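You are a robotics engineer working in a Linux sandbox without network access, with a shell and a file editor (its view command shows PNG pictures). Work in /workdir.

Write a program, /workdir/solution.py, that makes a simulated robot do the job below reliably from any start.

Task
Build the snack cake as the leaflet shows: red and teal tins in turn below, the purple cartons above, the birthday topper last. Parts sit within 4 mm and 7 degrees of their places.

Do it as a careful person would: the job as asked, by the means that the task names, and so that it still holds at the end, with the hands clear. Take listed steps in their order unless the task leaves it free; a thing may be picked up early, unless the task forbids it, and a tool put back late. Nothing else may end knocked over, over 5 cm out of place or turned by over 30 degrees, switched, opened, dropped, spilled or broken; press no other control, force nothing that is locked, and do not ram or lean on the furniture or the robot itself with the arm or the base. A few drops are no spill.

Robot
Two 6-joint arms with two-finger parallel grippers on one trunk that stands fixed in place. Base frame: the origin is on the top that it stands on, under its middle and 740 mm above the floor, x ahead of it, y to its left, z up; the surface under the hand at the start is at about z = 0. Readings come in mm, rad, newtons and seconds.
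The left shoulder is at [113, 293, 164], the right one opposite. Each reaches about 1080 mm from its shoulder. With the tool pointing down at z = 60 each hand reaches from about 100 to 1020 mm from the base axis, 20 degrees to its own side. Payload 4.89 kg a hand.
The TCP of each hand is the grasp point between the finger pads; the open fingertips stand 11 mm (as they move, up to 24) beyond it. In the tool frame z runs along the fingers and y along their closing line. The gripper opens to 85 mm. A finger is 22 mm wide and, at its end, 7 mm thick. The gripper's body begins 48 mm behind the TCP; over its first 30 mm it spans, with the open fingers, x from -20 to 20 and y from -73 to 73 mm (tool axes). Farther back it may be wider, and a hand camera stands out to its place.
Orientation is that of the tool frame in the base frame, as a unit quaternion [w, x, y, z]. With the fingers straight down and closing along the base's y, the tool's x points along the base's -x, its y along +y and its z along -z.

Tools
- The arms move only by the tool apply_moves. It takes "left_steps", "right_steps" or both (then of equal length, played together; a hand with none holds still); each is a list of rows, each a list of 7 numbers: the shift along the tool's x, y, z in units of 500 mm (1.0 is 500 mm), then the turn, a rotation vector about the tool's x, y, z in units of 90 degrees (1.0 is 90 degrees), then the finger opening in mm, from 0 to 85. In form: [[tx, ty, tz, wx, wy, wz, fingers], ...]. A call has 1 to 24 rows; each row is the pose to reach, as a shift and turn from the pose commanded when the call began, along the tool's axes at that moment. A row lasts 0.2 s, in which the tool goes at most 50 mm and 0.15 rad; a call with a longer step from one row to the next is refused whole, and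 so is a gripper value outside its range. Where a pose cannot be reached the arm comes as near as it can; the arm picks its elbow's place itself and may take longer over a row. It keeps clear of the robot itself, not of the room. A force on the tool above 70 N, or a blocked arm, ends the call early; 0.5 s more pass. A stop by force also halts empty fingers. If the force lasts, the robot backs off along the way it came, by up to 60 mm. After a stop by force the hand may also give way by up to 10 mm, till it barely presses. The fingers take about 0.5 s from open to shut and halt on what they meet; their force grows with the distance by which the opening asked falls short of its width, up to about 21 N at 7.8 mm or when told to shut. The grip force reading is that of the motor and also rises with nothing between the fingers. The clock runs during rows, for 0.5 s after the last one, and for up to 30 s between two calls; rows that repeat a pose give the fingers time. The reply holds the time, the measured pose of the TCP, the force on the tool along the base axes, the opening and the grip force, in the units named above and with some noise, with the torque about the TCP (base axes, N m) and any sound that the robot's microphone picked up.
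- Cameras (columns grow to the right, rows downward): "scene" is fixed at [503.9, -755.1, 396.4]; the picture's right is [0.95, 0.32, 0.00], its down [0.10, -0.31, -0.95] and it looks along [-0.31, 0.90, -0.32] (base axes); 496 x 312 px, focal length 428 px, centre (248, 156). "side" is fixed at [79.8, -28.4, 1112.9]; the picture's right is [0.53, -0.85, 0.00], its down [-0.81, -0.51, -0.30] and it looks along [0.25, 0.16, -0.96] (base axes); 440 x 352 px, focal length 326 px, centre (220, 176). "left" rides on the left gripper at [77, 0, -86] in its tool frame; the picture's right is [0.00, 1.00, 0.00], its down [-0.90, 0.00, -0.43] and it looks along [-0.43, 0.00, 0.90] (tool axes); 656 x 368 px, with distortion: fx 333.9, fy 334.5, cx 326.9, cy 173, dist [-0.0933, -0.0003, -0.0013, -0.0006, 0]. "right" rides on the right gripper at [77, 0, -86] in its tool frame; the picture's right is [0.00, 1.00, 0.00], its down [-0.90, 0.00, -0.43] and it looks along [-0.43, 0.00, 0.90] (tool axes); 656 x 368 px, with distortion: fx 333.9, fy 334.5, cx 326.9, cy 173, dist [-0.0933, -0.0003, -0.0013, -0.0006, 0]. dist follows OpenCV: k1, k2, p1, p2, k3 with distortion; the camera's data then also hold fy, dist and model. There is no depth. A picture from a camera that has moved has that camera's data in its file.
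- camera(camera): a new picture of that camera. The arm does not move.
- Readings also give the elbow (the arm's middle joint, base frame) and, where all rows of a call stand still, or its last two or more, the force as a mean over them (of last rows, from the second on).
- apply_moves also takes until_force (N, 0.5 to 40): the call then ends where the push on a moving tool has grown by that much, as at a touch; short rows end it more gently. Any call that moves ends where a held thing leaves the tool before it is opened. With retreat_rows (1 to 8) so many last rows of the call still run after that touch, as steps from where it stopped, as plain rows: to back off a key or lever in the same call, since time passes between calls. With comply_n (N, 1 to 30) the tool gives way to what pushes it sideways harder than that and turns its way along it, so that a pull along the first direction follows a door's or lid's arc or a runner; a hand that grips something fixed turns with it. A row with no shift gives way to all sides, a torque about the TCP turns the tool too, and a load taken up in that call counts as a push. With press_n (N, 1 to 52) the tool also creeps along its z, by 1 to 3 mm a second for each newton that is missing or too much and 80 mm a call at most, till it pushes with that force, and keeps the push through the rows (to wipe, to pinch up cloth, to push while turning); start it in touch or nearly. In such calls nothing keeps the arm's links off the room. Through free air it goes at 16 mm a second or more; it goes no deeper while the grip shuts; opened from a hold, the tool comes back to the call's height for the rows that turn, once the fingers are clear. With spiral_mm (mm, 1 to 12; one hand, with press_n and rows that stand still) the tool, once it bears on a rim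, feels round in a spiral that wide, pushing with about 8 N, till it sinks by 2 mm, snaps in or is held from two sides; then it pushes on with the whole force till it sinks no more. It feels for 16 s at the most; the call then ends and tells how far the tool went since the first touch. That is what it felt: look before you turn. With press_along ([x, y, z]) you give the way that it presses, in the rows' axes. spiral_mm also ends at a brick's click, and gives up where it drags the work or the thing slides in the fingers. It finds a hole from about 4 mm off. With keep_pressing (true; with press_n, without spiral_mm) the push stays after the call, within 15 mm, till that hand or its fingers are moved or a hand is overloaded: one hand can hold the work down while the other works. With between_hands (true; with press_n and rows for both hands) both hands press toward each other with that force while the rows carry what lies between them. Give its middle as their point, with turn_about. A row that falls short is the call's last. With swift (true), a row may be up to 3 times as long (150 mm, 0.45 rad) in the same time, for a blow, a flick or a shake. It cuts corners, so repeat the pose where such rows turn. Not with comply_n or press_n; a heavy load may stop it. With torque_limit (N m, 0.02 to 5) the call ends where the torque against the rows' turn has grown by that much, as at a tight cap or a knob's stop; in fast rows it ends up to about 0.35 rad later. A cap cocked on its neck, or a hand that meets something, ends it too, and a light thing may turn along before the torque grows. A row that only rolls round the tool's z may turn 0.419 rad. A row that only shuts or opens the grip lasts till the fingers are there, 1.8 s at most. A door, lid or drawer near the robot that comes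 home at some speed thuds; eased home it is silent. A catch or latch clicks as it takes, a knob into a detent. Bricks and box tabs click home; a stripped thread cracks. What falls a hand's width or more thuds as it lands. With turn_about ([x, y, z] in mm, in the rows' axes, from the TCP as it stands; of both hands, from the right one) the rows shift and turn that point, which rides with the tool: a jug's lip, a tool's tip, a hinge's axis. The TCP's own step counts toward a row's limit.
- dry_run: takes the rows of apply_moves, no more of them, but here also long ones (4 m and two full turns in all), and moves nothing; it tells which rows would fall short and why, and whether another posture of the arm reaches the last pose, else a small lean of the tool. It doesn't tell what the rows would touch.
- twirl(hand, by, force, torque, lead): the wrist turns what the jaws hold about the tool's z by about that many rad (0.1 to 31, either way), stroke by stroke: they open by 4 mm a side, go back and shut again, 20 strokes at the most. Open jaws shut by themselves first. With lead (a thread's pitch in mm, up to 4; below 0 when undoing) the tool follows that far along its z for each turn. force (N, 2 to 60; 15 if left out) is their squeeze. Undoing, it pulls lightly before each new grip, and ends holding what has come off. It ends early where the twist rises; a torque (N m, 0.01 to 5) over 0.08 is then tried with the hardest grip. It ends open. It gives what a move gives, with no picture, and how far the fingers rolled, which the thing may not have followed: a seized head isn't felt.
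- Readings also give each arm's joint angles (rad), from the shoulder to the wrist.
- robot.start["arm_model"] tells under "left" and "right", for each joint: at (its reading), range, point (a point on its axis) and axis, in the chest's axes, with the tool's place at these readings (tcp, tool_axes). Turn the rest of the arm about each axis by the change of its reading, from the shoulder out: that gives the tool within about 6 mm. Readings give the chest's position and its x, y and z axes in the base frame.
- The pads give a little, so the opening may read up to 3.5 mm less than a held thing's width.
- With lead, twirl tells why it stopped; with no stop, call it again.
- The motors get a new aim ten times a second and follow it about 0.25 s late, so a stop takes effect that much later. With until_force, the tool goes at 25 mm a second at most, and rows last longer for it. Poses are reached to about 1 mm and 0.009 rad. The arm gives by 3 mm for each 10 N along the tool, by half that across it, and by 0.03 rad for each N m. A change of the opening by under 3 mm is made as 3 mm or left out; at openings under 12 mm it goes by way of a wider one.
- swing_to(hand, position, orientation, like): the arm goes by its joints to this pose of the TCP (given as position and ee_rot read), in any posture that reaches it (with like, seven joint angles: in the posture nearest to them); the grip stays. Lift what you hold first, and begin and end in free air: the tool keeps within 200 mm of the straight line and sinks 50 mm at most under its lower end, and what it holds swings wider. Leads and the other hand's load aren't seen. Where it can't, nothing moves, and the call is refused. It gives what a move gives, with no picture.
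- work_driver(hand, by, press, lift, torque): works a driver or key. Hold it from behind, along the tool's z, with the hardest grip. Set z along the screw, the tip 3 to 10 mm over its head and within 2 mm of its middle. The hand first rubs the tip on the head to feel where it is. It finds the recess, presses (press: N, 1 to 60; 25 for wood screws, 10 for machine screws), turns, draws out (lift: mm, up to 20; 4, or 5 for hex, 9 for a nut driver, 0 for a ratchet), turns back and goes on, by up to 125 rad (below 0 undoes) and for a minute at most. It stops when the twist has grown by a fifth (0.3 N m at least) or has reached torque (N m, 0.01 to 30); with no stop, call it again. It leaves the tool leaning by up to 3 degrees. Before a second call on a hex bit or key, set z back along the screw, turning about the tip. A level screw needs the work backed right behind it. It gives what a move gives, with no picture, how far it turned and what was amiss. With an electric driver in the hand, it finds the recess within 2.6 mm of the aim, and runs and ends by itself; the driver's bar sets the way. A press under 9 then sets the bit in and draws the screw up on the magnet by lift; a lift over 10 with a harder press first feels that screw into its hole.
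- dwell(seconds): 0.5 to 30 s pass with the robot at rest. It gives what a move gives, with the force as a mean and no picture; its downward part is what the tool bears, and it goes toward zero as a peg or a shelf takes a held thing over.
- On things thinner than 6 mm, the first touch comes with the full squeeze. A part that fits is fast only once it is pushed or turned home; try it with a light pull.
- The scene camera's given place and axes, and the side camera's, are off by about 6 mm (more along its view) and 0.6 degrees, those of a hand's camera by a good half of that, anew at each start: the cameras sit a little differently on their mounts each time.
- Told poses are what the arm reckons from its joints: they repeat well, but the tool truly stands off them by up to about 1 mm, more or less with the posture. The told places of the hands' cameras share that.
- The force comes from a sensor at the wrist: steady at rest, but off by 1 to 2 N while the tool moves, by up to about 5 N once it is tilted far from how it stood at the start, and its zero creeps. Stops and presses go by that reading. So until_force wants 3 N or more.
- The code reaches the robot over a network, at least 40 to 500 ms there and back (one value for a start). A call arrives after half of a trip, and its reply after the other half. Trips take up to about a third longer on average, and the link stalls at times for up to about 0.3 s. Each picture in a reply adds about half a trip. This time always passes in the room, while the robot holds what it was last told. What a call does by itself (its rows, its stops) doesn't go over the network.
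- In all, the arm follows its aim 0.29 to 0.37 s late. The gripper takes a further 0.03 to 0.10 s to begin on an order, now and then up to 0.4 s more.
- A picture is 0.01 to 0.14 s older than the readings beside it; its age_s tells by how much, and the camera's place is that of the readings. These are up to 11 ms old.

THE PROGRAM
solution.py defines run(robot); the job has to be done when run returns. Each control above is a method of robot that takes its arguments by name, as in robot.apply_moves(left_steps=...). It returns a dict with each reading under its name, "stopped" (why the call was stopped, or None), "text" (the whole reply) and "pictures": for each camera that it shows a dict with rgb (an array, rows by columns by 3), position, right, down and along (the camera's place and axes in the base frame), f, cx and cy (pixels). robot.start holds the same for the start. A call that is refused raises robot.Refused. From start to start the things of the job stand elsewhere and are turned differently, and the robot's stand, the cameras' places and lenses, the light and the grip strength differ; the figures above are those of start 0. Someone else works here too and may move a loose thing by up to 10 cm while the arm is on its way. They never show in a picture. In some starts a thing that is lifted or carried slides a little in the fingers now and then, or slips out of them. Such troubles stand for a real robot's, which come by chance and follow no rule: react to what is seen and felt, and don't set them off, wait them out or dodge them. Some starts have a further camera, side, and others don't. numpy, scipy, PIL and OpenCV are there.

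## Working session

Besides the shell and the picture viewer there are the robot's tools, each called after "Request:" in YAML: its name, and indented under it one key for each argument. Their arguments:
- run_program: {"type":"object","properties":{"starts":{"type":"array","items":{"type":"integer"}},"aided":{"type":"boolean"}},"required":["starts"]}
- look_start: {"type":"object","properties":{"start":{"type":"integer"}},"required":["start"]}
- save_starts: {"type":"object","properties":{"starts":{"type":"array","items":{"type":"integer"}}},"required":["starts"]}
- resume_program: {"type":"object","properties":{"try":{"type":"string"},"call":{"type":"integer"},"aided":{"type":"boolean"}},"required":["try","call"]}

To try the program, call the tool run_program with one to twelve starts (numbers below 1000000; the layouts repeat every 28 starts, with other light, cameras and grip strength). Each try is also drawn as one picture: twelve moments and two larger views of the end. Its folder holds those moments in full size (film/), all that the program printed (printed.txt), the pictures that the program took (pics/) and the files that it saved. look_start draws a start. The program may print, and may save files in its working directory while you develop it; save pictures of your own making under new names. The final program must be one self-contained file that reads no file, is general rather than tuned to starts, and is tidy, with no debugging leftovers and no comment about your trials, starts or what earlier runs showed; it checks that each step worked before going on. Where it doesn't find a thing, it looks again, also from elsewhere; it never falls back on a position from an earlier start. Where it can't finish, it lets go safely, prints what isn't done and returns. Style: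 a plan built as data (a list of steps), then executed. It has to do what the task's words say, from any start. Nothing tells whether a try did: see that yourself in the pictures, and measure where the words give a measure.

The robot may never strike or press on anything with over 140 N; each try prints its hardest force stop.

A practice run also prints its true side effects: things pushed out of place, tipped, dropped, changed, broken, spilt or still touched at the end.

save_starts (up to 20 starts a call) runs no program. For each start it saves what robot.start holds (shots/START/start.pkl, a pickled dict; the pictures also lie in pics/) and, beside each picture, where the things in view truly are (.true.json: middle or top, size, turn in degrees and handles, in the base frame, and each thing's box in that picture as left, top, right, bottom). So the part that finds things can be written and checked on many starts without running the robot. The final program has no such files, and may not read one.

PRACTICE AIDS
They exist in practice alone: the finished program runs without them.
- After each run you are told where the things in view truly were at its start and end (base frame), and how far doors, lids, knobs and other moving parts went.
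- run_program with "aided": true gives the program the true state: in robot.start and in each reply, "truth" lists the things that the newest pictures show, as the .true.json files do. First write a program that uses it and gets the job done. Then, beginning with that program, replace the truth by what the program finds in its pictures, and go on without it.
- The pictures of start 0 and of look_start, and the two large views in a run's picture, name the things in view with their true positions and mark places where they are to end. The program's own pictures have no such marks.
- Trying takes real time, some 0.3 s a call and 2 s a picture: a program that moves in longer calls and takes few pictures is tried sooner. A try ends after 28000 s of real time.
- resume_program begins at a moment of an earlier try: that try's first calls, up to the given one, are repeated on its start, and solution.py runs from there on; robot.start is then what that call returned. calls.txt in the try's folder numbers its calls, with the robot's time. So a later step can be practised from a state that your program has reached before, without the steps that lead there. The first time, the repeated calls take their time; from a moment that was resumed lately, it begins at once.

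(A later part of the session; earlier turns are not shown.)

```bash
cd /workdir && cat src/70_cell.py src/80_plan.py src/90_build.py
```

```text
# ---------------------------------------------------------------- looking at the table

STAND = Kind("mast foot", MAST_FOOT, MAST_FOOT, None, 360)
UNSEEN = Kind("unseen", [], [box(240, 1700, 0, 285, at=pose((580, 200, 0)))], None, 360)


def aimed(point, distance, slant, turn):
    """The tool pose whose camera has point in its clearest part, slant off the vertical."""
    looking = spin("z", turn) @ TOOL_DOWN @ spin("y", 16 - slant)
    ray = spin("y", -16) @ UP
    return pose(point - looking @ (CAMERA[:3, 3] + distance * ray), looking)


class Cell:
    """The robot, and what it knows of the things on the table.

    lost lists the things that have to be found: their kind, and where they last were if known.
    """

    def __init__(self, robot, kinds):
        self.robot, self.reading = robot, robot.start
        self.things, self.lost = [Thing(STAND, pose())], [Thing(kind, None) for kind in kinds]
        self.fixtures = [MAST] + [drum(100, -50, 50, at=pose(picture["position"]))
                                  for name, picture in robot.start["pictures"].items()
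                                  if name not in ("left", "right")]
        self.arms = [Arm(self, side) for side in ("left", "right")]
        self.random = np.random.default_rng(0)

    def all(self, kind):
        return [thing for thing in self.things if thing.kind is kind]

    def besides(self, thing):
        return [other for other in self.things if other is not thing]

    def nearest_arm(self, point):
        return min(self.arms, key=lambda arm: norm(arm.linkage.shoulder - point))

    def lose(self, thing):
        self.things.remove(thing)
        self.lost.append(thing)

    def detect(self, views, fallen):
        """Finds lost things in the views, the large ones first."""
        absent = []
        for thing in sorted(self.lost, key=lambda t: -t.kind.tell.half.max()):
            found = thing.kind not in absent and find(thing.kind, views, self.things, fallen)
            if not found:
                absent.append(thing.kind)
                continue
            thing.pose = found.pose
            self.lost.remove(thing)
            self.things.append(thing)
            if thing.kind is TOPPER and lean(thing.pose) < 20:
                self.things = [other for other in self.things if other.kind is not HOLDER]
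                self.things.append(Thing(HOLDER, shifted(thing.pose, -TOPPER.foot * UP)))

    def scout(self, spots, interest):
        """Takes the picture that shows most of the interesting spots; lowers their interest."""
        offers = []
        for arm in self.arms:
            low, high = np.clip(arm.free_pans(), *np.clip(arm.linkage.limits[0], -1.6, 1.1))
            q = self.random.uniform((low, -0.8, 1.2, -0.7, 1.05, -2.4), (high, 0.4, 2.3, 0.7, 2.1, 2.4), (500, 6))
            q[:, 3] += q[:, 1] + q[:, 2]
            outlook = arm.outlook()
            for goal in arm.open_among(arm.linkage.layout(q)[0])[:120]:
                shown = outlook.imagined(goal).clarity(spots)
                travel = abs(arm.linkage.joints(goal)[0] - arm.joints) @ JOINT_WEIGHTS
                offers.append((shown @ interest / (400 + travel), arm, goal, shown))
        for _, arm, goal, shown in sorted(offers, key=lambda offer: -offer[0])[:12]:
            try:
                legs = arm.route(arm.aim, goal)
            except Trouble:
                continue
            arm.follow(legs)
            view = arm.look()
            interest *= 1 - 0.7 * view.clarity(spots) - 0.2 * shown
            return view
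        raise Trouble("there is no place to look from")

    def survey(self):
        """The first look round. The shoulders stay put, as a thing may stand in their way."""
        unseen, spots = Thing(UNSEEN, pose()), table_grid(25)
        limits = [arm.linkage.limits.copy() for arm in self.arms]
        self.things.append(unseen)
        for arm in self.arms:
            arm.linkage.limits[0] = arm.joints[0] + (-0.03, 0.03)
        hands = np.mean([arm.aim[:3, 3] for arm in self.arms], 0) * (0.5, 1, 0)
        interest = np.exp(-(norm((spots - hands) * (1.5, 1, 0), axis=1) / 700) ** 2)
        views = []
        for count in (8, 3, 3):
            views += [self.scout(spots, interest) for _ in range(count)]
            for arm in self.arms:
                arm.camera.balance(arm.views or [arm.look()])
            self.things.remove(unseen)
            self.detect(views, False)
            self.things.append(unseen)
            if not self.lost:
                break
        if self.all(LEAFLET):
            self.things.remove(unseen)
        for arm, saved in zip(self.arms, limits):
            arm.linkage.limits = saved

    def search(self):
        """Looks for the lost things, first where they last were and then all over the table."""
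        spots, views = table_grid(25), []
        interest = np.full(len(spots), 0.01)
        for thing in self.lost:
            if thing.pose is not None:
                interest += 1 / (1 + (norm((spots - thing.pose[:3, 3])[:, :2], axis=1) / 130) ** 4)
        for count in (1, 1, 2, 3, 4, 4):
            views += [self.scout(spots, interest) for _ in range(count)]
            for view in views[-count:]:
                self.review(view)
            self.detect(views[-8:], True)
            if not self.lost:
                return
        raise Trouble("can't find the " + " or the ".join(thing.kind.name for thing in self.lost))

    def measure(self, thing, view, slack=ON_TABLE, reach=14):
        """Sets a standing thing's pose right, if a view shows it well enough."""
        holders = [holder for holder in self.all(HOLDER) if thing.kind is TOPPER
                   and norm(holder.pose[:3, 3] - thing.pose[:3, 3]) < 10]
        trial = Thing(TOPPER_IN_HOLDER if holders else thing.kind, thing.pose)
        scene = [other for other in self.besides(thing) if other not in holders]
        share, count = fit([trial], [view], scene, slack, reach=reach)
        log("  see", thing.kind.name, (share, count), change(thing.pose, trial.pose))
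        if share < 0.5 * min(reach / 10, 1) or count < 30:
            return False
        for holder in holders:
            holder.pose = shifted(trial.pose, -TOPPER.foot * UP)
        thing.pose = trial.pose
        return True

    def review(self, view, near=None):
        """Notes which parts have left their places, and measures those near a point anew."""
        for thing in list(self.things):
            if not thing.kind.holds or any(thing is arm.load for arm in self.arms):
                continue
            if near is not None and norm((thing.pose[:3, 3] - near)[:2]) < 150 and self.measure(thing, view):
                continue
            if is_gone(thing, view, self.things):
                log("gone", thing.kind.name, thing.pose[:3, 3])
                self.lose(thing)

    def vantage(self, arm, thing, near):
        """A picture of a thing from a pose above near that shows much of it."""
        offsets = itertools.product((0, -50, 50, 110), (0, -60, 60, -120, 120), (0, 40, 90, 130))
        ahead = spin("z", heading(near @ pose(turn=spin("z", 90))) - 90)
        goals, merits = arm.open_among([shifted(near, ahead @ by) for by in offsets]), []
        outlook = arm.outlook()
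        for goal in goals:
            if arm.load:
                arm.load.pose = goal @ arm.grip
            points = outlook.imagined(goal).edges(thing, self.things)[0]
            merits.append(math.log(len(points) + 1) - norm(change(near, goal)[:3]) / 150)
        arm.go_to_any(goals[np.argsort(merits)[::-1]])
        return arm.look()

    def calibrate(self, arm):
        """Learns how a camera sits on its hand, by turning the hand over a large part."""
        large = [t for t in self.things if t.kind.tell in (BOARD.tell, MIDDLE_TIER.tell)]
        target = min(large, key=lambda t: abs(norm(t.pose[:3, 3] - arm.linkage.shoulder) - 520))
        x, y, _ = target.pose[:3, 3] - arm.linkage.shoulder
        above = target.pose[:3, 3] + 145 * UP
        goals = [pose(above + rise * UP, spin("z", math.degrees(math.atan2(y, x)) + turn) @ TOOL_DOWN)
                 for turn, rise in ((0, 110), (-115, 0), (0, 0), (115, 0))]
        arm.other.make_way(goals)
        views = []
        for goal in goals:
            try:
                arm.go_to_any([shifted(goal, rise * UP) for rise in (0, 40, 80)])
                views.append(arm.look())
            except Trouble as trouble:
                log("no look", trouble)
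        for reach in (8, 5):
            score = fit(large + self.all(TOP_TIER), views + arm.views[:4], self.things, ON_TABLE / 2,
                        reach=reach, mount_slack=MOUNT_SLACK)
        log("mount", arm.side, score, np.round(change(pose(), arm.camera.mount) * (1, 1, 1, 1e3, 1e3, 1e3), 1))
# ---------------------------------------------------------------- the plan

@dataclass(eq=False)
class Step:
    """Set a part on its base. Steps of one stage may come in any order.

    seat: its pose in the base's frame; depth: how far it goes in;
    tip: by how many degrees it is tipped to find its socket, if it is too soft to feel for it;
    play: by how many degrees it can be turned in its seat;
    part: once it sits, the part in the board's frame.
    """
    stage: int
    kind: Kind
    base: Kind
    seat: np.ndarray
    depth: float
    tip: float = 0.0
    play: float = 0.0
    part: Thing = None


def make_plan():
    return [
        Step(1, PILLAR, BOARD, pose(16 * UP), depth=22),
        *(Step(2, TEAL_TIN if k % 2 else RED_TIN, BOARD, around(68, angle, 16), depth=10.5, tip=12)
          for k, angle in enumerate(TIN_ANGLES)),
        Step(3, MIDDLE_TIER, PILLAR, pose(89.7 * UP), depth=14, play=1.5),
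        *(Step(4, CARTON, MIDDLE_TIER, around(50, angle, 6) @ around(0, 90), depth=10, tip=10)
          for angle in CARTON_ANGLES),
        Step(5, TOP_TIER, MIDDLE_TIER, pose(69.6 * UP), depth=13, play=1.5),
        Step(6, TOPPER, TOP_TIER, pose(20 * UP), depth=24, play=10),
    ]
# ---------------------------------------------------------------- building

GRIPPED = np.array([1, 1, 0.1, 0, 0, 0.05])
IN_SOCKET = np.array([0.8, 0.8, 0.5, 0.003, 0.003, 0.02])
ON_CAKE = np.array([3, 3, 2, 0.03, 0.03, 0.05])
CAKE_SLACK = np.array([3, 3, 1, 0, 0, 0.04])
TOUCH, SEATED, MAX_SETBACKS = 6.0, 3.5, 20


class Builder:
    def __init__(self, robot, plan):
        self.cell = Cell(robot, [LEAFLET, BOARD] + [step.kind for step in plan])
        self.plan, self.parts, self.cake = plan, [Thing(BOARD, pose())], self.cell.lost[1]

    def base(self, step):
        return next(part for part in self.parts if part.kind is step.base)

    def seat(self, step):
        """Where a step's part belongs; as far as its play allows, square with the board."""
        base = self.base(step).pose
        return self.cake.pose @ base @ step.seat @ around(0, -np.clip(heading(base), -step.play, step.play))

    def prepare(self):
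        cell = self.cell
        for arm in cell.arms:
            arm.gauge()
        log("strength", [arm.strength for arm in cell.arms])
        cell.survey()
        if cell.lost:
            cell.search()
        for arm in cell.arms:
            cell.calibrate(arm)
        if self.cake.pose[1, 0] > 0:
            self.cake.pose = self.cake.pose @ pose(turn=spin("z", 180))

    # -- choosing

    def first_workable(self, things, seat):
        """The best grasp that brings one of the things to a seat, or None.

        A thing that a shoulder could get in the way of is preferred.
        """
        shoulder = self.cell.nearest_arm(self.cake.pose[:3, 3]).linkage.shoulder

        def rank(grasp):
            x, y, _ = (grasp.thing.pose[:3, 3] - shoulder) * np.sign(shoulder)
            return grasp.cost - 6 * max(math.atan2(y, x), 0)

        offers = heapq.merge(*(grasps(self.cell.arms, thing, seat) for thing in things), key=rank)
        return next(filter(self.has_way, itertools.islice(offers, 12)), None)

    def has_way(self, grasp):
        arm, thing = grasp.arm, grasp.thing
        taking, setting = thing.pose @ grasp.tool, grasp.seat @ grasp.tool
        upper = carried(grasp.seat, (thing.kind.holds[0][2] - 8) * UP[None])
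        if not in_sight((setting @ CAMERA)[:3, 3], upper, [self.cake]).all():
            return False
        arm.other.make_way([taking, setting])
        trial = copy.copy(arm)
        try:
            trial.span = grasp.width + SPARE_OPENING
            trial.route(arm.aim, taking)
            trial.span = grasp.width
            trial.load, trial.grip = thing, inverse(grasp.tool)
            trial.route(taking, setting)
        except Trouble:
            return False
        return True

    def free_spots(self, thing):
        """Upright poses on open table, out of the shoulders' way, for putting a thing aside."""
        cell, spots = self.cell, table_grid(30)
        solids = [s for other in cell.things if other is not thing for s in other.solids("hull")]
        room = nearest(solids, spots[:, None] + 20 * UP, np.zeros(1), 200)[:, 0] - thing.kind.tell.half[0]
        reach = np.array([norm(spots - arm.linkage.shoulder * (1, 1, 0), axis=1) for arm in cell.arms])
        known = [t.pose[1, 3] for t in cell.things + [thing] if t.kind.holds or t is self.cake]
        usable = ((room > 25) & (reach.min(0) > 260) & (spots[:, 0] > 120) & (spots[:, 0] < 520)
                  & (spots[:, 1] > min(*known, -300)) & (spots[:, 1] < max(*known, 300)))
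        merit = np.minimum(room, 80) - 0.2 * np.maximum(reach.max(0) - 650, 0) - 0.02 * reach.max(0)
        chosen = []
        for k in np.flatnonzero(usable)[np.argsort(-merit[usable])]:
            if all(norm(spots[k] - spot) > 90 for spot in [*chosen, thing.pose[:3, 3]]):
                chosen.append(spots[k])
        return [pose(spot) for spot in chosen[:4]]

    def hindrances(self, step):
        """Parts whose moving would open a way to do a step."""
        cell = self.cell
        wanted = cell.all(step.kind)
        hubs = [t.pose[:3, 3] for t in wanted] + [arm.linkage.shoulder for arm in cell.arms]
        for thing in sorted(cell.things, key=lambda t: norm(hubs - t.pose[:3, 3], axis=1).min()):
            if thing.kind.holds and thing not in wanted:
                cell.things.remove(thing)
                helps = any(next(grasps(cell.arms, t, self.seat(step)), None) for t in wanted)
                cell.things.append(thing)
                if helps:
                    yield thing

    def choose(self, steps):
        """A step and a grasp for it; failing that, no step and a grasp that puts a part aside."""
        shoulder = self.cell.nearest_arm(self.cake.pose[:3, 3]).linkage.shoulder
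        steps = sorted(steps, key=lambda step: -norm(self.seat(step)[:3, 3] - shoulder))
        for step in steps:
            grasp = self.first_workable(self.cell.all(step.kind), self.seat(step))
            if grasp:
                return step, grasp
        for thing in itertools.chain(self.hindrances(steps[0]), self.cell.all(steps[0].kind)):
            for spot in self.free_spots(thing) if thing.kind is not TOPPER else ():
                grasp = self.first_workable([thing], spot)
                if grasp:
                    return None, grasp
        raise Trouble(f"no arm can bring the {steps[0].kind.name} to its place")

    # -- taking

    def take(self, grasp):
        arm, thing, cell = grasp.arm, grasp.thing, self.cell
        arm.withdraw()
        arm.fingers(grasp.width + SPARE_OPENING)
        view = cell.vantage(arm, thing, thing.pose @ grasp.tool @ pose(-70 * UP))
        cell.review(view, thing.pose[:3, 3])
        if cell.lost:
            raise Trouble("a part has been moved")
        tool = thing.pose @ grasp.tool
        if strain(arm, [tool], grasp.width, thing, arm.free_pans())[0] == np.inf:
            raise Trouble("there is no room for the fingers")
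        legs = arm.route(arm.aim, tool)
        arm.follow(legs[:-1])
        if not arm.follow(legs[-1:], 12, until_force=6):
            raise Trouble("the hand met something on its way down")
        cell.review(arm.look(), thing.pose[:3, 3])
        if thing in cell.lost or norm(change(tool, thing.pose @ grasp.tool)[:3]) > 4:
            raise Trouble("the part is not between the fingers")
        arm.close_on(grasp.width, thing.kind.soft)
        view = arm.look()
        across = carried(inverse(view.tool), (thing.pose @ grasp.tool)[:3, 3])[1]
        thing.pose = shifted(thing.pose, -across * view.tool[:3, 1])
        cell.measure(thing, view, GRIPPED, reach=5)
        log("  gripped", thing.pose[:3, 3], heading(thing.pose))
        arm.load, arm.grip = thing, inverse(view.tool) @ thing.pose
        arm.portrait = Portrait(view, thing, cell.besides(thing))

    # -- setting down

    def check_cake(self, step, view):
        """Measures where the cake stands, and then the step's base on it."""
        cake, base, before = self.cake, self.base(step), self.cake.pose
        share, count = fit([cake], [view], self.cell.things, CAKE_SLACK)
        log("  cake", (share, count), change(before, cake.pose))
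        if count < 40 or share < 0.4:
            cake.pose = before
        if count > 100 and share < 0.25:
            self.cell.lose(cake)
            raise Trouble("the cake has been moved")
        if base.kind is not BOARD:
            rest = Thing(assembly([part for part in self.parts if part is not base]), cake.pose)
            trial = Thing(base.kind, cake.pose @ base.pose)
            scene = [rest] + [thing for thing in self.cell.things if thing is not cake]
            share, count = fit([trial], [view], scene, IN_SOCKET, reach=5)
            log("  base", (share, count), change(cake.pose @ base.pose, trial.pose))
            if count > 40 and share > 0.5:
                base.pose = inverse(cake.pose) @ trial.pose
                cake.kind = assembly(self.parts)

    def take_aim(self, arm, step, view):
        if not arm.tracked:
            raise Trouble(f"the {step.kind.name} has slipped")
        self.check_cake(step, view)

    def tipped_ways(self, arm, step, seat):
        """Tool poses that bring a tipped load into its seat; the roomiest ways first.

        It dips its lowest corner into the socket, leans it on the wall and rights itself.
        """
        foot, rim, cargo = step.kind.hull[0], step.depth, arm.cargo()
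        if foot.round:
            sides = [spin("z", angle)[:, 0] for angle in range(0, 360, 45)]
        else:
            sides = [np.array([x, y, 0]) for x in (-1, 1) for y in (-1, 1)]
        stages = ((-2.5, rim + 4.5, 1), (-2.5, rim - 1.5, 1), (1.3, rim - 2.5, 1), (1, rim - 4, 0), (0, -1.5, 0))
        ways = [[seat @ pose(side * (foot.half + out) + height * UP,
                             Rotation.from_rotvec(share * step.tip * np.cross(UP, side), True).as_matrix())
                 @ pose(-side * foot.half) @ inverse(arm.grip) for out, height, share in stages]
                for side in sides]
        top = cargo[carried(inverse(arm.grip), cargo)[:, 2] > 30]
        rooms = np.array([arm.room(arm.linkage.joints(way[:3]), cargo=top).min() for way in ways])
        return [ways[k] for k in np.argsort(-rooms)[:max((rooms > 1).sum(), 1)]]

    def lower(self, arm, step, seat, attempt):
        """Brings the load from just above its seat down into it."""
        if step.tip:
            ways = self.tipped_ways(arm, step, seat)
            arm.glide(ways[attempt % len(ways)], 3, until_force=TOUCH)
            return
        seat = shifted(seat, (0, 0, 3, -3, 0)[attempt] * arm.aim[:3, 0] * (1, 1, 0))
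        way = [shifted(seat, height * UP) @ inverse(arm.grip) for height in (step.depth + 4, -2.5)]
        arm.glide(way, 3, until_force=TOUCH)
        if (arm.pose @ arm.grip)[2, 3] - seat[2, 3] > SEATED and arm.holds():
            down = [float(x) for x in arm.aim[:3, :3].T @ -UP]
            stopped = arm.play([arm.aim] * 3, press_n=TOUCH, spiral_mm=4, press_along=down)
            log("  spiral", change(seat, arm.pose @ arm.grip), stopped)

    def insert(self, step, grasp):
        arm, cell, thing = grasp.arm, self.cell, grasp.thing
        turn = around(0, heading(inverse(self.seat(step)) @ grasp.seat))
        if step.kind.period:
            turn = min(alike(step.kind), key=lambda t: abs(wrapped(heading(t) - heading(turn))))

        def tool(offset):
            return self.seat(step) @ turn @ offset @ inverse(arm.grip)

        for attempt in range(5):
            self.take_aim(arm, step, cell.vantage(arm, self.cake, tool(pose((step.depth + 18) * UP))))
            arm.go(tool(pose((step.depth + 8) * UP)))
            self.take_aim(arm, step, arm.look())
            self.lower(arm, step, self.seat(step) @ turn, attempt)
            arm.look()
            off = change(self.seat(step) @ turn, thing.pose)
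            log("  in", off, arm.read("force"))
            if arm.tracked and off[2] < SEATED and lean(thing.pose) < 5:
                break
            arm.glide([shifted(arm.aim, (step.depth + 12) * UP)], 8)
        else:
            raise Trouble(f"the {step.kind.name} does not go into its place")
        arm.let_go()
        thing.pose = seat = self.seat(step) @ turn
        view = cell.vantage(arm, thing, arm.aim @ pose(-60 * UP))
        share, count = fit([thing], [view], cell.things, ON_CAKE)
        off = change(seat @ step.kind.tell.frame, thing.pose @ step.kind.tell.frame)
        log("  placed", (share, count), off)
        if count > 30 and share < 0.25:
            cell.lose(thing)
            raise Trouble(f"the {step.kind.name} did not stay in its place")
        if norm(off[:3]) > 4 or norm(off[3:]) > 0.11:
            raise Trouble(f"the {step.kind.name} does not sit right")
        step.part = Thing(step.kind, inverse(self.cake.pose) @ self.seat(step))
        self.parts.append(step.part)
        cell.things.remove(thing)
        self.cake.kind = assembly(self.parts)

    def put_down(self, arm, seat):
        """Stands the load on the table."""
        thing, cell = arm.load, self.cell
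        cell.vantage(arm, Thing(BOARD, seat), shifted(seat, 60 * UP) @ inverse(arm.grip))
        arm.go(shifted(seat, 25 * UP) @ inverse(arm.grip))
        arm.look()
        arm.glide([shifted(seat, -2 * UP) @ inverse(arm.grip)], 4, until_force=4)
        arm.look()
        log("  down", change(seat, thing.pose))
        arm.let_go()
        thing.pose = seat
        cell.review(cell.vantage(arm, thing, arm.aim @ pose(-60 * UP)), seat[:3, 3])

    def unload(self, arm):
        """Frees a hand after a setback: a part that it still holds is stood on the table."""
        if arm.load and not arm.holds():
            arm.load.pose = arm.pose @ arm.grip
            self.cell.lose(arm.load)
            arm.load = None
        if not arm.load:
            if arm.holds():
                arm.let_go()
            return
        seats = [spot @ around(0, heading(arm.pose @ arm.grip) + turn) @ pose(arm.load.kind.foot * UP)
                 for spot in self.free_spots(arm.load) for turn in (0, 45, -45, 90, -90, 180)]
        tools = [seat @ inverse(arm.grip) for seat in seats]
        costs = strain(arm, tools, arm.gap, None, arm.free_pans())
        if not len(seats) or costs.min() == np.inf:
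            raise Trouble("there is no place to put the part down")
        arm.other.make_way([tools[costs.argmin()]])
        self.put_down(arm, seats[costs.argmin()])

    # -- the whole job

    def open_steps(self):
        todo = [step for step in self.plan if not step.part]
        return [step for step in todo if step.stage == todo[0].stage]

    def advance(self):
        """Does the next step, or what has to be done to make it possible."""
        cell = self.cell
        for arm in cell.arms:
            self.unload(arm)
        if cell.lost:
            cell.search()
        step, grasp = self.choose(self.open_steps())
        log("==", grasp.thing.kind.name, bool(step), grasp.arm.side, grasp.cost, 180 - lean(grasp.tool), cell.reading["clock"])
        self.take(grasp)
        if step:
            self.insert(step, grasp)
        else:
            self.put_down(grasp.arm, grasp.seat)
        return bool(step)

    def build(self):
        self.prepare()
        setbacks = 0
        while self.open_steps() and setbacks < MAX_SETBACKS:
            try:
                setbacks += not self.advance()
            except Trouble as trouble:
                log("TROUBLE", trouble)
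                setbacks += 1


def run(robot):
    Builder(robot, make_plan()).build()
```

```bash
cd /workdir && cat src/40_vision.py src/45_find.py src/47_track.py
```

```text
# ---------------------------------------------------------------- pictures

PAINTS = {"table": (1.04, 1, 0.9), "dark": (1, 1, 1), "white": (1, 1, 1), "gold": (1.25, 1, 0.45),
          "pink": (1.5, 1, 1.15), "red": (1.9, 0.5, 0.5), "teal": (0.4, 1.1, 1.15),
          "purple": (1.1, 0.7, 1.7), "wood": (1.2, 1, 0.78), "yellow": (1.25, 1, 0.2),
          "paper": (0.96, 1, 1.08)}
PAINT_NAMES = list(PAINTS)
CHANNELS = np.array([[1, -1, 0], [0.5, 0.5, -1], [0.3, 0.4, 0.3]], np.float32)
CHROMA = np.array(list(PAINTS.values())) @ CHANNELS[:2].T


def span(start, rays, is_round, half):
    """Where rays enter and leave the endless prism of a solid's cross-section."""
    if is_round:
        a, b = (rays[:, :2] ** 2).sum(1), rays[:, :2] @ start[:2]
        root = np.sqrt(b * b - a * (start[:2] @ start[:2] - half[0] ** 2))
        return (-b - root) / a, (root - b) / a
    near, far = (-half[:2] - start[:2]) / rays[:, :2], (half[:2] - start[:2]) / rays[:, :2]
    return np.minimum(near, far).max(1), np.maximum(near, far).min(1)


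def cast(eye, rays, solids):
    """For each unit ray: the distance to what it meets, its paint and whether that is a top."""
    depth = np.full(len(rays), np.inf)
    paint, top = np.zeros(len(rays), int), np.zeros(len(rays), bool)
    for solid in solids:
        to, size = solid.frame[:3, 3] - eye, norm(solid.half)
        near = np.flatnonzero(rays @ to > math.sqrt(max(to @ to - size ** 2, 0)) - 1e-6)
        if not len(near):
            continue
        start, d = -to @ solid.frame[:3, :3], rays[near] @ solid.frame[:3, :3]
        with np.errstate(all="ignore"):
            enter, leave = span(start, d, solid.round, solid.half)
            ends = (solid.half[2] * np.array([[-1], [1]]) - start[2]) / d[:, 2]
            on_end, hit = ends.min(0) > enter, np.maximum(enter, ends.min(0))
            if solid.bore is not None:
                a, b = span(start, d, solid.round, solid.bore)
                hollow = (hit > a) & (hit < b)
                hit, on_end = np.where(hollow, b, hit), on_end & ~hollow
            met = (hit < np.minimum(leave, ends.max(0))) & (hit < depth[near]) & (hit > 0)
        near, on_end = near[met], on_end[met]
        depth[near], top[near] = hit[met], on_end & (solid.frame[2, 2] > 0.9)
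        paint[near] = np.where(on_end, *(PAINT_NAMES.index(p) for p in solid.paint))
    return depth, paint, top


def edge_points(solid, eye, step):
    """Points on a solid's edges and outline as seen from eye, and the edges' directions."""
    def spread(half):
        count = int(2 * half / step) + 1
        return (np.arange(count) + 0.5) / count * 2 - 1

    rows = []
    for half in (solid.half, solid.bore)[:1 if solid.bore is None else 2]:
        if solid.round:
            angle = np.pi * spread(np.pi * half[0])
            c, s, o = np.cos(angle), np.sin(angle), 0 * angle
            rows += [np.c_[c * half[0], s * half[0], o + z, -s, c, o] for z in (-half[2], half[2])]
            continue
        for axis, u, v in itertools.product(range(3), (-1, 1), (-1, 1)):
            w = spread(half[axis] - 0.5)[:, None] * (1 - 0.5 / half[axis])
            along = np.eye(3)[axis]
            rows.append(np.c_[(w * along + np.roll((0, u, v), axis)) * half, along + 0 * w])
    x, y, _ = carried(inverse(solid.frame), eye)
    radius, off_axis = solid.half[0], math.hypot(x, y)
    for side in (-1, 1) if solid.round and off_axis > 1.05 * radius else ():
        angle = math.atan2(y, x) + side * math.acos(radius / off_axis)
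        rows.append([(radius * math.cos(angle), radius * math.sin(angle), z, 0, 0, 1)
                     for z in spread(solid.half[2]) * solid.half[2]])
    rows = np.vstack(rows)
    return carried(solid.frame, rows[:, :3]), rows[:, 3:] @ solid.frame[:3, :3].T


@dataclass(eq=False)
class Camera:
    """What is learnt about a hand camera: how it sits on its mount and its colour cast."""
    mount: np.ndarray = field(default_factory=pose)
    gain: np.ndarray = field(default_factory=lambda: np.ones(3))

    def balance(self, views):
        """Sets the gain by the colour of the table between the two arms."""
        spots = np.array([(x, y, 0) for x in range(80, 440, 10) for y in range(-450, 520, 10)])
        rgb = np.vstack([view.lookup(view.rgb, at)[view.lookup(view.free, at) > 0]
                         for view in views for at in [view.pixels(spots)]]) + 1.0
        if len(rgb) > 100:
            self.gain = np.array(PAINTS["table"]) / np.median(rgb / rgb[:, 1:2], 0)


class View:
    """A hand camera's picture; free marks where the robot does not stand in the way."""

    def __init__(self, picture, camera, gap, beads):
        axes = np.array([picture["right"], picture["down"], picture["along"]]).T
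        self.told = pose(picture["position"], Rotation.from_matrix(axes).as_matrix())
        self.tool = self.told @ inverse(CAMERA)
        self.camera, self.rgb, self.dist = camera, picture["rgb"], picture["dist"]
        self.focal = np.array([picture["f"], picture["fy"]])
        self.centre = np.array([picture["cx"], picture["cy"]]) - 0.5
        self.free = np.zeros(self.rgb.shape[:2], np.uint8)
        self.free[3:-3, 3:-3] = 1
        for solid in finger_solids(gap):
            corners = self.pixels(solid.moved(self.tool).skin(), wide=True)
            cv2.fillConvexPoly(self.free, cv2.convexHull(corners.astype(np.int32)), 0)
        for middle, bead in zip(self.pixels(beads[:, :3], wide=True), beads):
            depth = (bead[:3] - self.eye) @ self.pose[:3, 2]
            if depth > bead[3] and abs(middle).max() < 900:
                cv2.circle(self.free, middle.astype(int), int(self.focal[0] * bead[3] / depth), 0, -1)

    @property
    def pose(self):
        return self.told @ self.camera.mount

    @property
    def eye(self):
        return self.pose[:3, 3]

    def imagined(self, tool):
        """The view that the same camera would have from another tool pose."""
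        view = copy.copy(self)
        view.told = tool @ CAMERA
        return view

    def channels(self):
        """Two colour differences and the brightness of each pixel."""
        return cv2.transform(self.rgb.astype(np.float32), CHANNELS * self.camera.gain)

    def clarity(self, points):
        """From 0 to 1, how well a small thing at each point would show."""
        rays = self.eye - points
        far = norm(rays, axis=1)
        whole = np.min([self.lookup(self.free, self.pixels(points + by))
                        for by in ((25, 25, 0), (-25, -25, 0), (25, -25, 90), (-25, 25, 90))], 0)
        return whole * np.minimum(500 * rays[:, 2] / far ** 2, 1)

    def pixels(self, points, wide=False):
        """Where points show; those far outside are set off the picture unless wide."""
        p = carried(inverse(self.pose), points)
        x, y = (p[..., :2] / np.maximum(p[..., 2:], 1)).T
        k1, k2, p1, p2, _ = self.dist
        r = np.minimum(x * x + y * y, 2.5)
        grow = 1 + k1 * r + k2 * r * r
        flat = np.stack([x * grow + 2 * p1 * x * y + p2 * (r + 2 * x * x),
                         y * grow + 2 * p2 * x * y + p1 * (r + 2 * y * y)]).T
        if not wide:
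            flat[(r.T >= 2.5) | (p[..., 2] < 20)] = -9
        return np.clip(flat, -9, 9) * self.focal + self.centre

    def lookup(self, image, pixels):
        """Values of an image at the nearest pixels; outside, those of its border."""
        column = np.clip(pixels[..., 0] + 0.5, 0, image.shape[1] - 1).astype(int)
        return image[np.clip(pixels[..., 1] + 0.5, 0, image.shape[0] - 1).astype(int), column]

    def edges(self, thing, scene):
        """A thing's visible edges: points, shifts across them of a pixel, colour steps there."""
        eye, own = self.eye, thing.solids("looks")
        step = 4 * norm(own[-1].frame[:3, 3] - eye) / self.focal[0]
        points, along = map(np.vstack, zip(*(edge_points(s, eye, step) for s in own)))
        once = np.unique(points.round(2), axis=0, return_index=True)[1]
        points, along = points[once], along[once]
        rays = points - eye
        far = norm(rays, axis=1, keepdims=True)
        across = np.cross(rays / far, along)
        keep = (self.lookup(self.free, self.pixels(points)) > 0) & (norm(across, axis=1) > 0.2)
        points, rays, far, across = points[keep], rays[keep], far[keep], across[keep]
        across *= far / self.focal[0] / norm(across, axis=1, keepdims=True)
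        fan = (rays + across * np.array([0, -2.5, -0.7, 0.7, 2.5])[:, None, None]) / far
        solids = own + [s for other in scene if other is not thing for s in other.solids("looks")]
        depth, paint, top = (a.reshape(5, -1) for a in cast(eye, fan.reshape(-1, 3), solids))
        chroma = CHROMA[paint]
        tint = np.c_[chroma[3] - chroma[2], 0 * far]
        faint = norm(tint, axis=1) < 0.2
        tint[faint] = np.outer(top[3] * 0.5 - top[2] * 0.5, (0, 0, 1))[faint]
        plain = (norm(chroma[[1, 4]] - chroma[[2, 3]], axis=2) < 0.15).all(0)
        keep = (depth[0] > far[:, 0] - 1) & plain & tint.any(1)
        return points[keep], across[keep], tint[keep]

    def profiles(self, points, across, tint, reach):
        """How strongly the picture shows each edge at half-pixel offsets within reach."""
        offsets = np.arange(-reach - 3, reach + 3.1, 0.5)
        at = self.pixels(points)
        normal = self.pixels(points + across) - at
        along = normal[:, ::-1] * (-1, 1)
        spots = (at[:, None] + normal[:, None] * offsets[:, None]).astype(np.float32)
        image = self.channels()
        values = sum(cv2.remap(image, spots + (k * along[:, None]).astype(np.float32), None,
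                               cv2.INTER_LINEAR, borderMode=cv2.BORDER_REPLICATE) for k in (-1, 0, 1))
        colour = np.einsum("nkc,nc->nk", values, tint / (tint ** 2).sum(1, keepdims=True))
        slope = ndimage.gaussian_filter1d(colour, 1.6, axis=1, order=1)
        return (8 * slope / (values[..., 2].mean(1, keepdims=True) + 15))[:, 6:-6]


# ---------------------------------------------------------------- fitting shapes to pictures

ON_TABLE = np.array([6, 6, 0.4, 0, 0, 0.2])
MOUNT_SLACK = np.array([3, 3, 3, 0.006, 0.006, 0.006])


def leverage(points, across, frame):
    """Pixels that edges move across themselves for a shift and turn along a frame's axes."""
    push = across / (across ** 2).sum(1, keepdims=True)
    return np.c_[push @ frame[:3, :3], np.cross(points - frame[:3, 3], push) @ frame[:3, :3]]


def peaks(profiles, reach):
    """Offset of the best edge in each profile, and whether there is a clear one."""
    offsets = np.linspace(-reach, reach, profiles.shape[1])[1:-1]
    a, b, c = profiles[:, :-2], profiles[:, 1:-1], profiles[:, 2:]
    merit = ((b >= a) & (b >= c) & (b > 0.2)) * b * np.exp(-0.5 * (offsets / reach) ** 2)
    best = np.arange(len(merit)), merit.argmax(1)
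    fine = 0.25 * (a - c)[best] / np.minimum((a - 2 * b + c)[best], -1e-6)
    return offsets[best[1]] + np.clip(fine, -0.5, 0.5), merit[best] > 0


def voted(profiles, rows, reach):
    """Among many trial moves, the one that lays the most edges on edges of the picture."""
    trials = np.random.default_rng(0).normal(size=(3000, rows.shape[1]))
    trials *= np.linspace(0, 1.3, len(trials))[:, None]
    few = slice(None, None, len(rows) // 400 + 1)
    merit = np.pad(ndimage.gaussian_filter1d(np.clip(profiles[few], 0, 0.6), 2.5), ((0, 0), (1, 1)))
    column = np.clip(2 * (trials @ rows[few].T + reach) + 1.5, 0, merit.shape[1] - 1).astype(int)
    return trials[merit[np.arange(len(merit)), column].mean(1).argmax()]


def fit(things, views, scene, slack=ON_TABLE, frame=None, reach=10, mount_slack=np.zeros(6)):
    """Moves each thing till its edges lie on those in the pictures.

    slack: how far it may be off along and about the axes of frame (default: upright, at the
    thing). With mount_slack, the camera is set right too. Returns the share of the edge points
    that were found in place, and their number.
    """
    frames = [pose(t.pose[:3, 3]) if frame is None else frame for t in things]
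    first, mount = [t.pose for t in things], views[0].camera.mount
    scale = np.r_[np.tile(slack, len(things)), mount_slack]
    move = np.zeros(len(scale))
    for search in (reach, 5, 3, 2):
        rows, profiles = [], []
        for (k, thing), view in itertools.product(enumerate(things), views):
            points, across, tint = view.edges(thing, scene)
            if len(points):
                block = np.zeros((len(points), len(scale)))
                block[:, 6 * k:6 * k + 6] = leverage(points, across, frames[k])
                block[:, -6:] = -leverage(points, across, view.pose)
                rows.append(block * scale)
                profiles.append(view.profiles(points, across, tint, search))
        if not rows:
            return 0.0, 0
        rows, profiles = np.vstack(rows), np.vstack(profiles)
        offsets, found = peaks(profiles, search)
        step = 0 * move
        if search > 5:
            step = voted(profiles, rows, search)
        for _ in range(0 if search > 5 else 6):
            weight = found / (1 + ((offsets - rows @ step) / (0.25 * search)) ** 2)
            step = np.linalg.solve(rows.T * weight @ rows + np.eye(len(move)),
                                   rows.T @ (weight * offsets) - move)
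        move += step
        moves = [nudged(pose(), delta) for delta in (move * scale).reshape(-1, 6)]
        for thing, start, at, by in zip(things, first, frames, moves):
            thing.pose = at @ by @ inverse(at) @ start
        views[0].camera.mount = mount @ moves[-1]
    return float(np.mean(found & (abs(offsets - rows @ step) < 1))), len(rows)
# ---------------------------------------------------------------- finding things in pictures

TABLE_FROM, TABLE_TO = (-30, -560), (670, 1000)
HUES = {"red": (-5, 38, 0.25, 9), "wood": (34, 64, 0.13, 0.5), "gold": (58, 135, 0.15, 9),
        "teal": (-178, -125, 0.2, 9), "purple": (-95, -40, 0.2, 9), "paper": (-160, -70, 0.07, 0.3)}
CREDIBLE, CONVINCING = 1.0, 1.35


def table_grid(step):
    x, y = np.meshgrid(*(np.arange(a, b, step) for a, b in zip(TABLE_FROM, TABLE_TO)))
    return np.c_[x.ravel(), y.ravel(), np.zeros(x.size)]


def painted(view, kind):
    """1 where a view shows the colour of a kind's tell, 0 where not, nan where it can't tell."""
    channels = cv2.GaussianBlur(view.channels(), (0, 0), 1)
    tint = channels[..., :2] / (channels[..., 2:] + 5) - CHROMA[0].astype(np.float32)
    hue, strength = np.degrees(np.arctan2(tint[..., 1], tint[..., 0])), norm(tint, axis=2)
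    low, high, least, most = HUES[kind.tell.paint[0]]
    shown = (hue > low) & (hue < high) & (strength > least) & (strength < most)
    glare = ~shown & (view.rgb[..., :2].min(2) > 238)
    return np.where((view.free > 0) & ~glare, shown, np.float32("nan"))


def covered(view, things):
    """The pixels of a view that the things take up."""
    mask = np.zeros_like(view.free)
    for solid in (solid for thing in things for solid in thing.solids("hull")):
        outline = view.pixels(solid.skin())
        outline = outline[outline[:, 0] > -2000]
        if len(outline):
            cv2.fillConvexPoly(mask, cv2.convexHull(outline.astype(np.int32)), 1)
    return cv2.dilate(mask, np.ones((11, 11), np.uint8)) > 0


def likeness(kind, poses, clues):
    """For each pose: how well the colour in the clues fills the tell and ends at its outline.

    clues maps views to what painted gives. Also returns the share of the tell that each shows.
    """
    tell = kind.tell
    step = tell.half.max() / 2.5
    inner = np.vstack([replace(tell, half=share * tell.half).skin(step) for share in (0.4, 0.8)])
    wider = replace(tell, half=tell.half + np.minimum(tell.half / 2, 25))
    probes = np.vstack([inner, edge_points(wider, tell.frame[:3, 3], step)[0]])
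    points = probes @ poses[:, :3, :3].transpose(0, 2, 1) + poses[:, None, :3, 3]
    values = np.array([view.lookup(clue, view.pixels(points)) for view, clue in clues.items()])
    known, values = ~np.isnan(values), np.nan_to_num(values)
    inside, outside = slice(len(inner)), slice(len(inner), None)
    fill = values[..., inside].sum((0, 2)) / (known[..., inside].sum((0, 2)) + 1)
    spill = (values[..., outside].sum((0, 2)) + 1) / (known[..., outside].sum((0, 2)) + 2)
    return fill - spill, known.mean(2)


def places(kind, rest, clues):
    """The poses, resting this way, whose colours fit best, each with a clear view of it."""
    tell, size = kind.tell.moved(rest), kind.tell.half.max()
    spots = table_grid(np.clip(size / 6, 2.5, 12)) + tell.frame[2, 3] * UP
    spots = spots[np.any([view.lookup(ndimage.maximum_filter(clue > 0, int(size / 5) + 1) * view.free,
                                      view.pixels(spots)) for view, clue in clues.items()], 0)]
    turns = [0] if tell.round and lean(tell.frame) < 1 else range(0, 180, 15)
    if kind is LEAFLET:
        turns, spots = range(-12, 13, 4), spots[spots[:, 0] > 450]
    if not len(spots):
        return
    turned = [pose(turn=spin("z", a)) @ shifted(rest, -tell.frame[:3, 3]) for a in turns]
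    poses, spots = np.tile(turned, (len(spots), 1, 1)), np.repeat(spots, len(turns), 0)
    poses[:, :3, 3] += spots
    batches = [likeness(kind, batch, clues) for batch in np.array_split(poses, len(poses) // 2000 + 1)]
    scores, shares = (np.concatenate(parts, -1) for parts in zip(*batches))
    scores[shares.max(0) < (0.3 if kind is LEAFLET else 0.65)] = 0
    for _ in range(3):
        best = scores.argmax()
        if scores[best] < 0.25:
            return
        merits = shares[:, best] ** 4 / norm([view.eye for view in clues] - spots[best], axis=1)
        for k in np.argsort(-merits)[:2]:
            if merits[k] > 0.3 * merits.max():
                yield poses[best], list(clues)[k]
        scores[norm(spots - spots[best], axis=1) < size] = 0


def find(kind, views, scene, fallen):
    """A thing of this kind that the views show besides those of the scene, or None.

    With fallen it may also lie on its side.
    """
    clues = {view: painted(view, kind) for view in views}
    for view, clue in clues.items():
        clue[(clue > 0) & covered(view, scene)] = np.nan
    best, merit = None, CREDIBLE
    for rest in (pose(kind.foot * UP), *kind.rests * fallen):
        if lean(rest) > 1:
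            turns = (0, 180) if kind.tell.half.max() > 10 else range(0, 360, 15)
        else:
            turns = range(0, kind.period or 1, 15) if kind.tell.round and not kind.faced else (0,)
        for place, view in places(kind, rest, clues) if merit < CONVINCING else ():
            pivot = pose((place @ kind.tell.frame)[:3, 3])
            for turn in turns:
                thing = Thing(kind, pivot @ pose(turn=spin("z", turn)) @ inverse(pivot) @ place)
                share, count = fit([thing], [view], scene)
                score = share * count / (count + 10) + likeness(kind, thing.pose[None], clues)[0][0]
                if share > 0.35 and score - lean(rest) / 900 > merit:
                    best, merit = thing, score - lean(rest) / 900
    log("find", kind.name, merit, best and best.pose[:3, 3], best and lean(best.pose))
    return best


def is_gone(thing, view, scene):
    """Whether a view plainly shows that a thing is not where it was."""
    clue = painted(view, thing.kind)
    clue[covered(view, [other for other in scene if other is not thing])] = np.nan
    score, share = likeness(thing.kind, thing.pose[None], {view: clue})
    return share.max() > 0.6 and score[0] < 0.2
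# ---------------------------------------------------------------- following a part in the fingers

IN_HAND = np.array([3, 0.4, 5, 0.006, 0.1, 0.01])
SLIDES = np.array([(x, 0, z, 0, turn, 0) for x in np.arange(-7.5, 8, 1.5) for z in range(-16, 17, 2)
                   for turn in np.arange(-0.28, 0.3, 0.04)])
COARSE, FINE = 2.6, 1.1


def relief(view, blur):
    """The pattern of a picture, freed from light and shade."""
    free = view.free.astype(np.float32)
    image = cv2.transform(np.log(view.rgb + np.float32(12)), CHANNELS) * free[..., None]
    fine, coarse = (cv2.GaussianBlur(image, (0, 0), size)
                    / (cv2.GaussianBlur(free, (0, 0), size)[..., None] + 1e-3) for size in (blur, 2.5 * blur))
    return np.tanh(12 * (fine - coarse)) * free[..., None]


def sampled(image, pixels):
    """Values of an image between its pixels, for rows of places."""
    return cv2.remap(image, pixels.astype(np.float32), None, cv2.INTER_LINEAR)


def agreement(values, pattern):
    return (values * pattern).sum((1, 2)) / np.sqrt((values ** 2).sum((1, 2)) * (pattern ** 2).sum() + 1)


def in_sight(eye, points, scene):
    """Which points have no thing of the scene before or close beside them."""
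    solids = [replace(s, half=s.half + 1.5) for thing in scene for s in thing.solids("hull")]
    far = norm(points - eye, axis=1)
    return cast(eye, (points - eye) / far[:, None], solids)[0] > far


class Portrait:
    """How a part looked as it was gripped; by this its slides in the fingers are measured."""

    def __init__(self, view, thing, scene):
        x, y = np.mgrid[-1:1:0.004, -0.5:0.6:0.004].reshape(2, -1)
        rays = np.c_[x, y, np.ones(len(x))] @ view.pose[:3, :3].T
        rays /= norm(rays, axis=1, keepdims=True)
        depth = cast(view.eye, rays, thing.solids("looks"))[0]
        points = view.eye + (rays * depth[:, None])[depth < np.inf]
        points = points[in_sight(view.eye, points, scene) & (view.lookup(view.free, view.pixels(points)) > 0)]
        points = points[::len(points) // 30000 + 1]
        self.patterns = {blur: sampled(relief(view, blur), view.pixels(points)[None])[0]
                         for blur in (COARSE, FINE)}
        vivid = np.argsort(-norm(self.patterns[FINE], axis=1))[:np.clip(len(points) // 2, 600, 3000)]
        self.points = carried(inverse(thing.pose), points[vivid])
        self.patterns = {blur: pattern[vivid] for blur, pattern in self.patterns.items()}

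    def match(self, view, grip, scene):
        """The part's pose in the tool's frame now, and from 0 to 1 how well the picture agrees."""
        seen = in_sight(view.eye, carried(view.tool @ grip, self.points), scene)
        if seen.sum() < 150:
            return grip, 0.0
        points = carried(grip, self.points[seen])
        images = {blur: relief(view, blur) for blur in self.patterns}
        patterns = {blur: pattern[seen] for blur, pattern in self.patterns.items()}

        def shown(blur, moves, few=slice(None)):
            turns = Rotation.from_rotvec(moves[:, 3:]).as_matrix().transpose(0, 2, 1)
            moved = carried(view.tool, points[few] @ turns + moves[:, None, :3])
            return sampled(images[blur], view.pixels(moved))

        def refined(move):
            probes = np.vstack([np.zeros(6), np.diag([0.2, 0.2, 0.3, 0.003, 0.003, 0.006])])
            for blur in (COARSE,) * 5 * bool(move.any()) + (FINE,) * 6:
                here, *near = shown(blur, move + probes).reshape(7, -1)
                rows, misfit = (near - here).T * IN_HAND / probes.sum(0), patterns[blur].ravel() - here
                weight = 0.5 / (1 + (misfit / 0.3) ** 2)
                move = move + IN_HAND * np.linalg.solve(rows.T * weight @ rows + np.eye(6),
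                                                        rows.T @ (weight * misfit) - move / IN_HAND)
            return move

        few = slice(None, None, len(points) // 500 + 1)
        votes = agreement(shown(COARSE, SLIDES, few), patterns[COARSE][few])
        still = np.zeros(6)
        moves = np.array([still, *map(refined, (still, *SLIDES[np.argsort(-votes)[:3]]))])
        scores = agreement(shown(FINE, moves), patterns[FINE])
        best = np.argmin((1.05 - scores) * (1 + 0.25 * np.minimum(norm(moves / IN_HAND, axis=1), 1) ** 0.5))
        return nudged(pose(), moves[best]) @ grip, float(scores[best])
```

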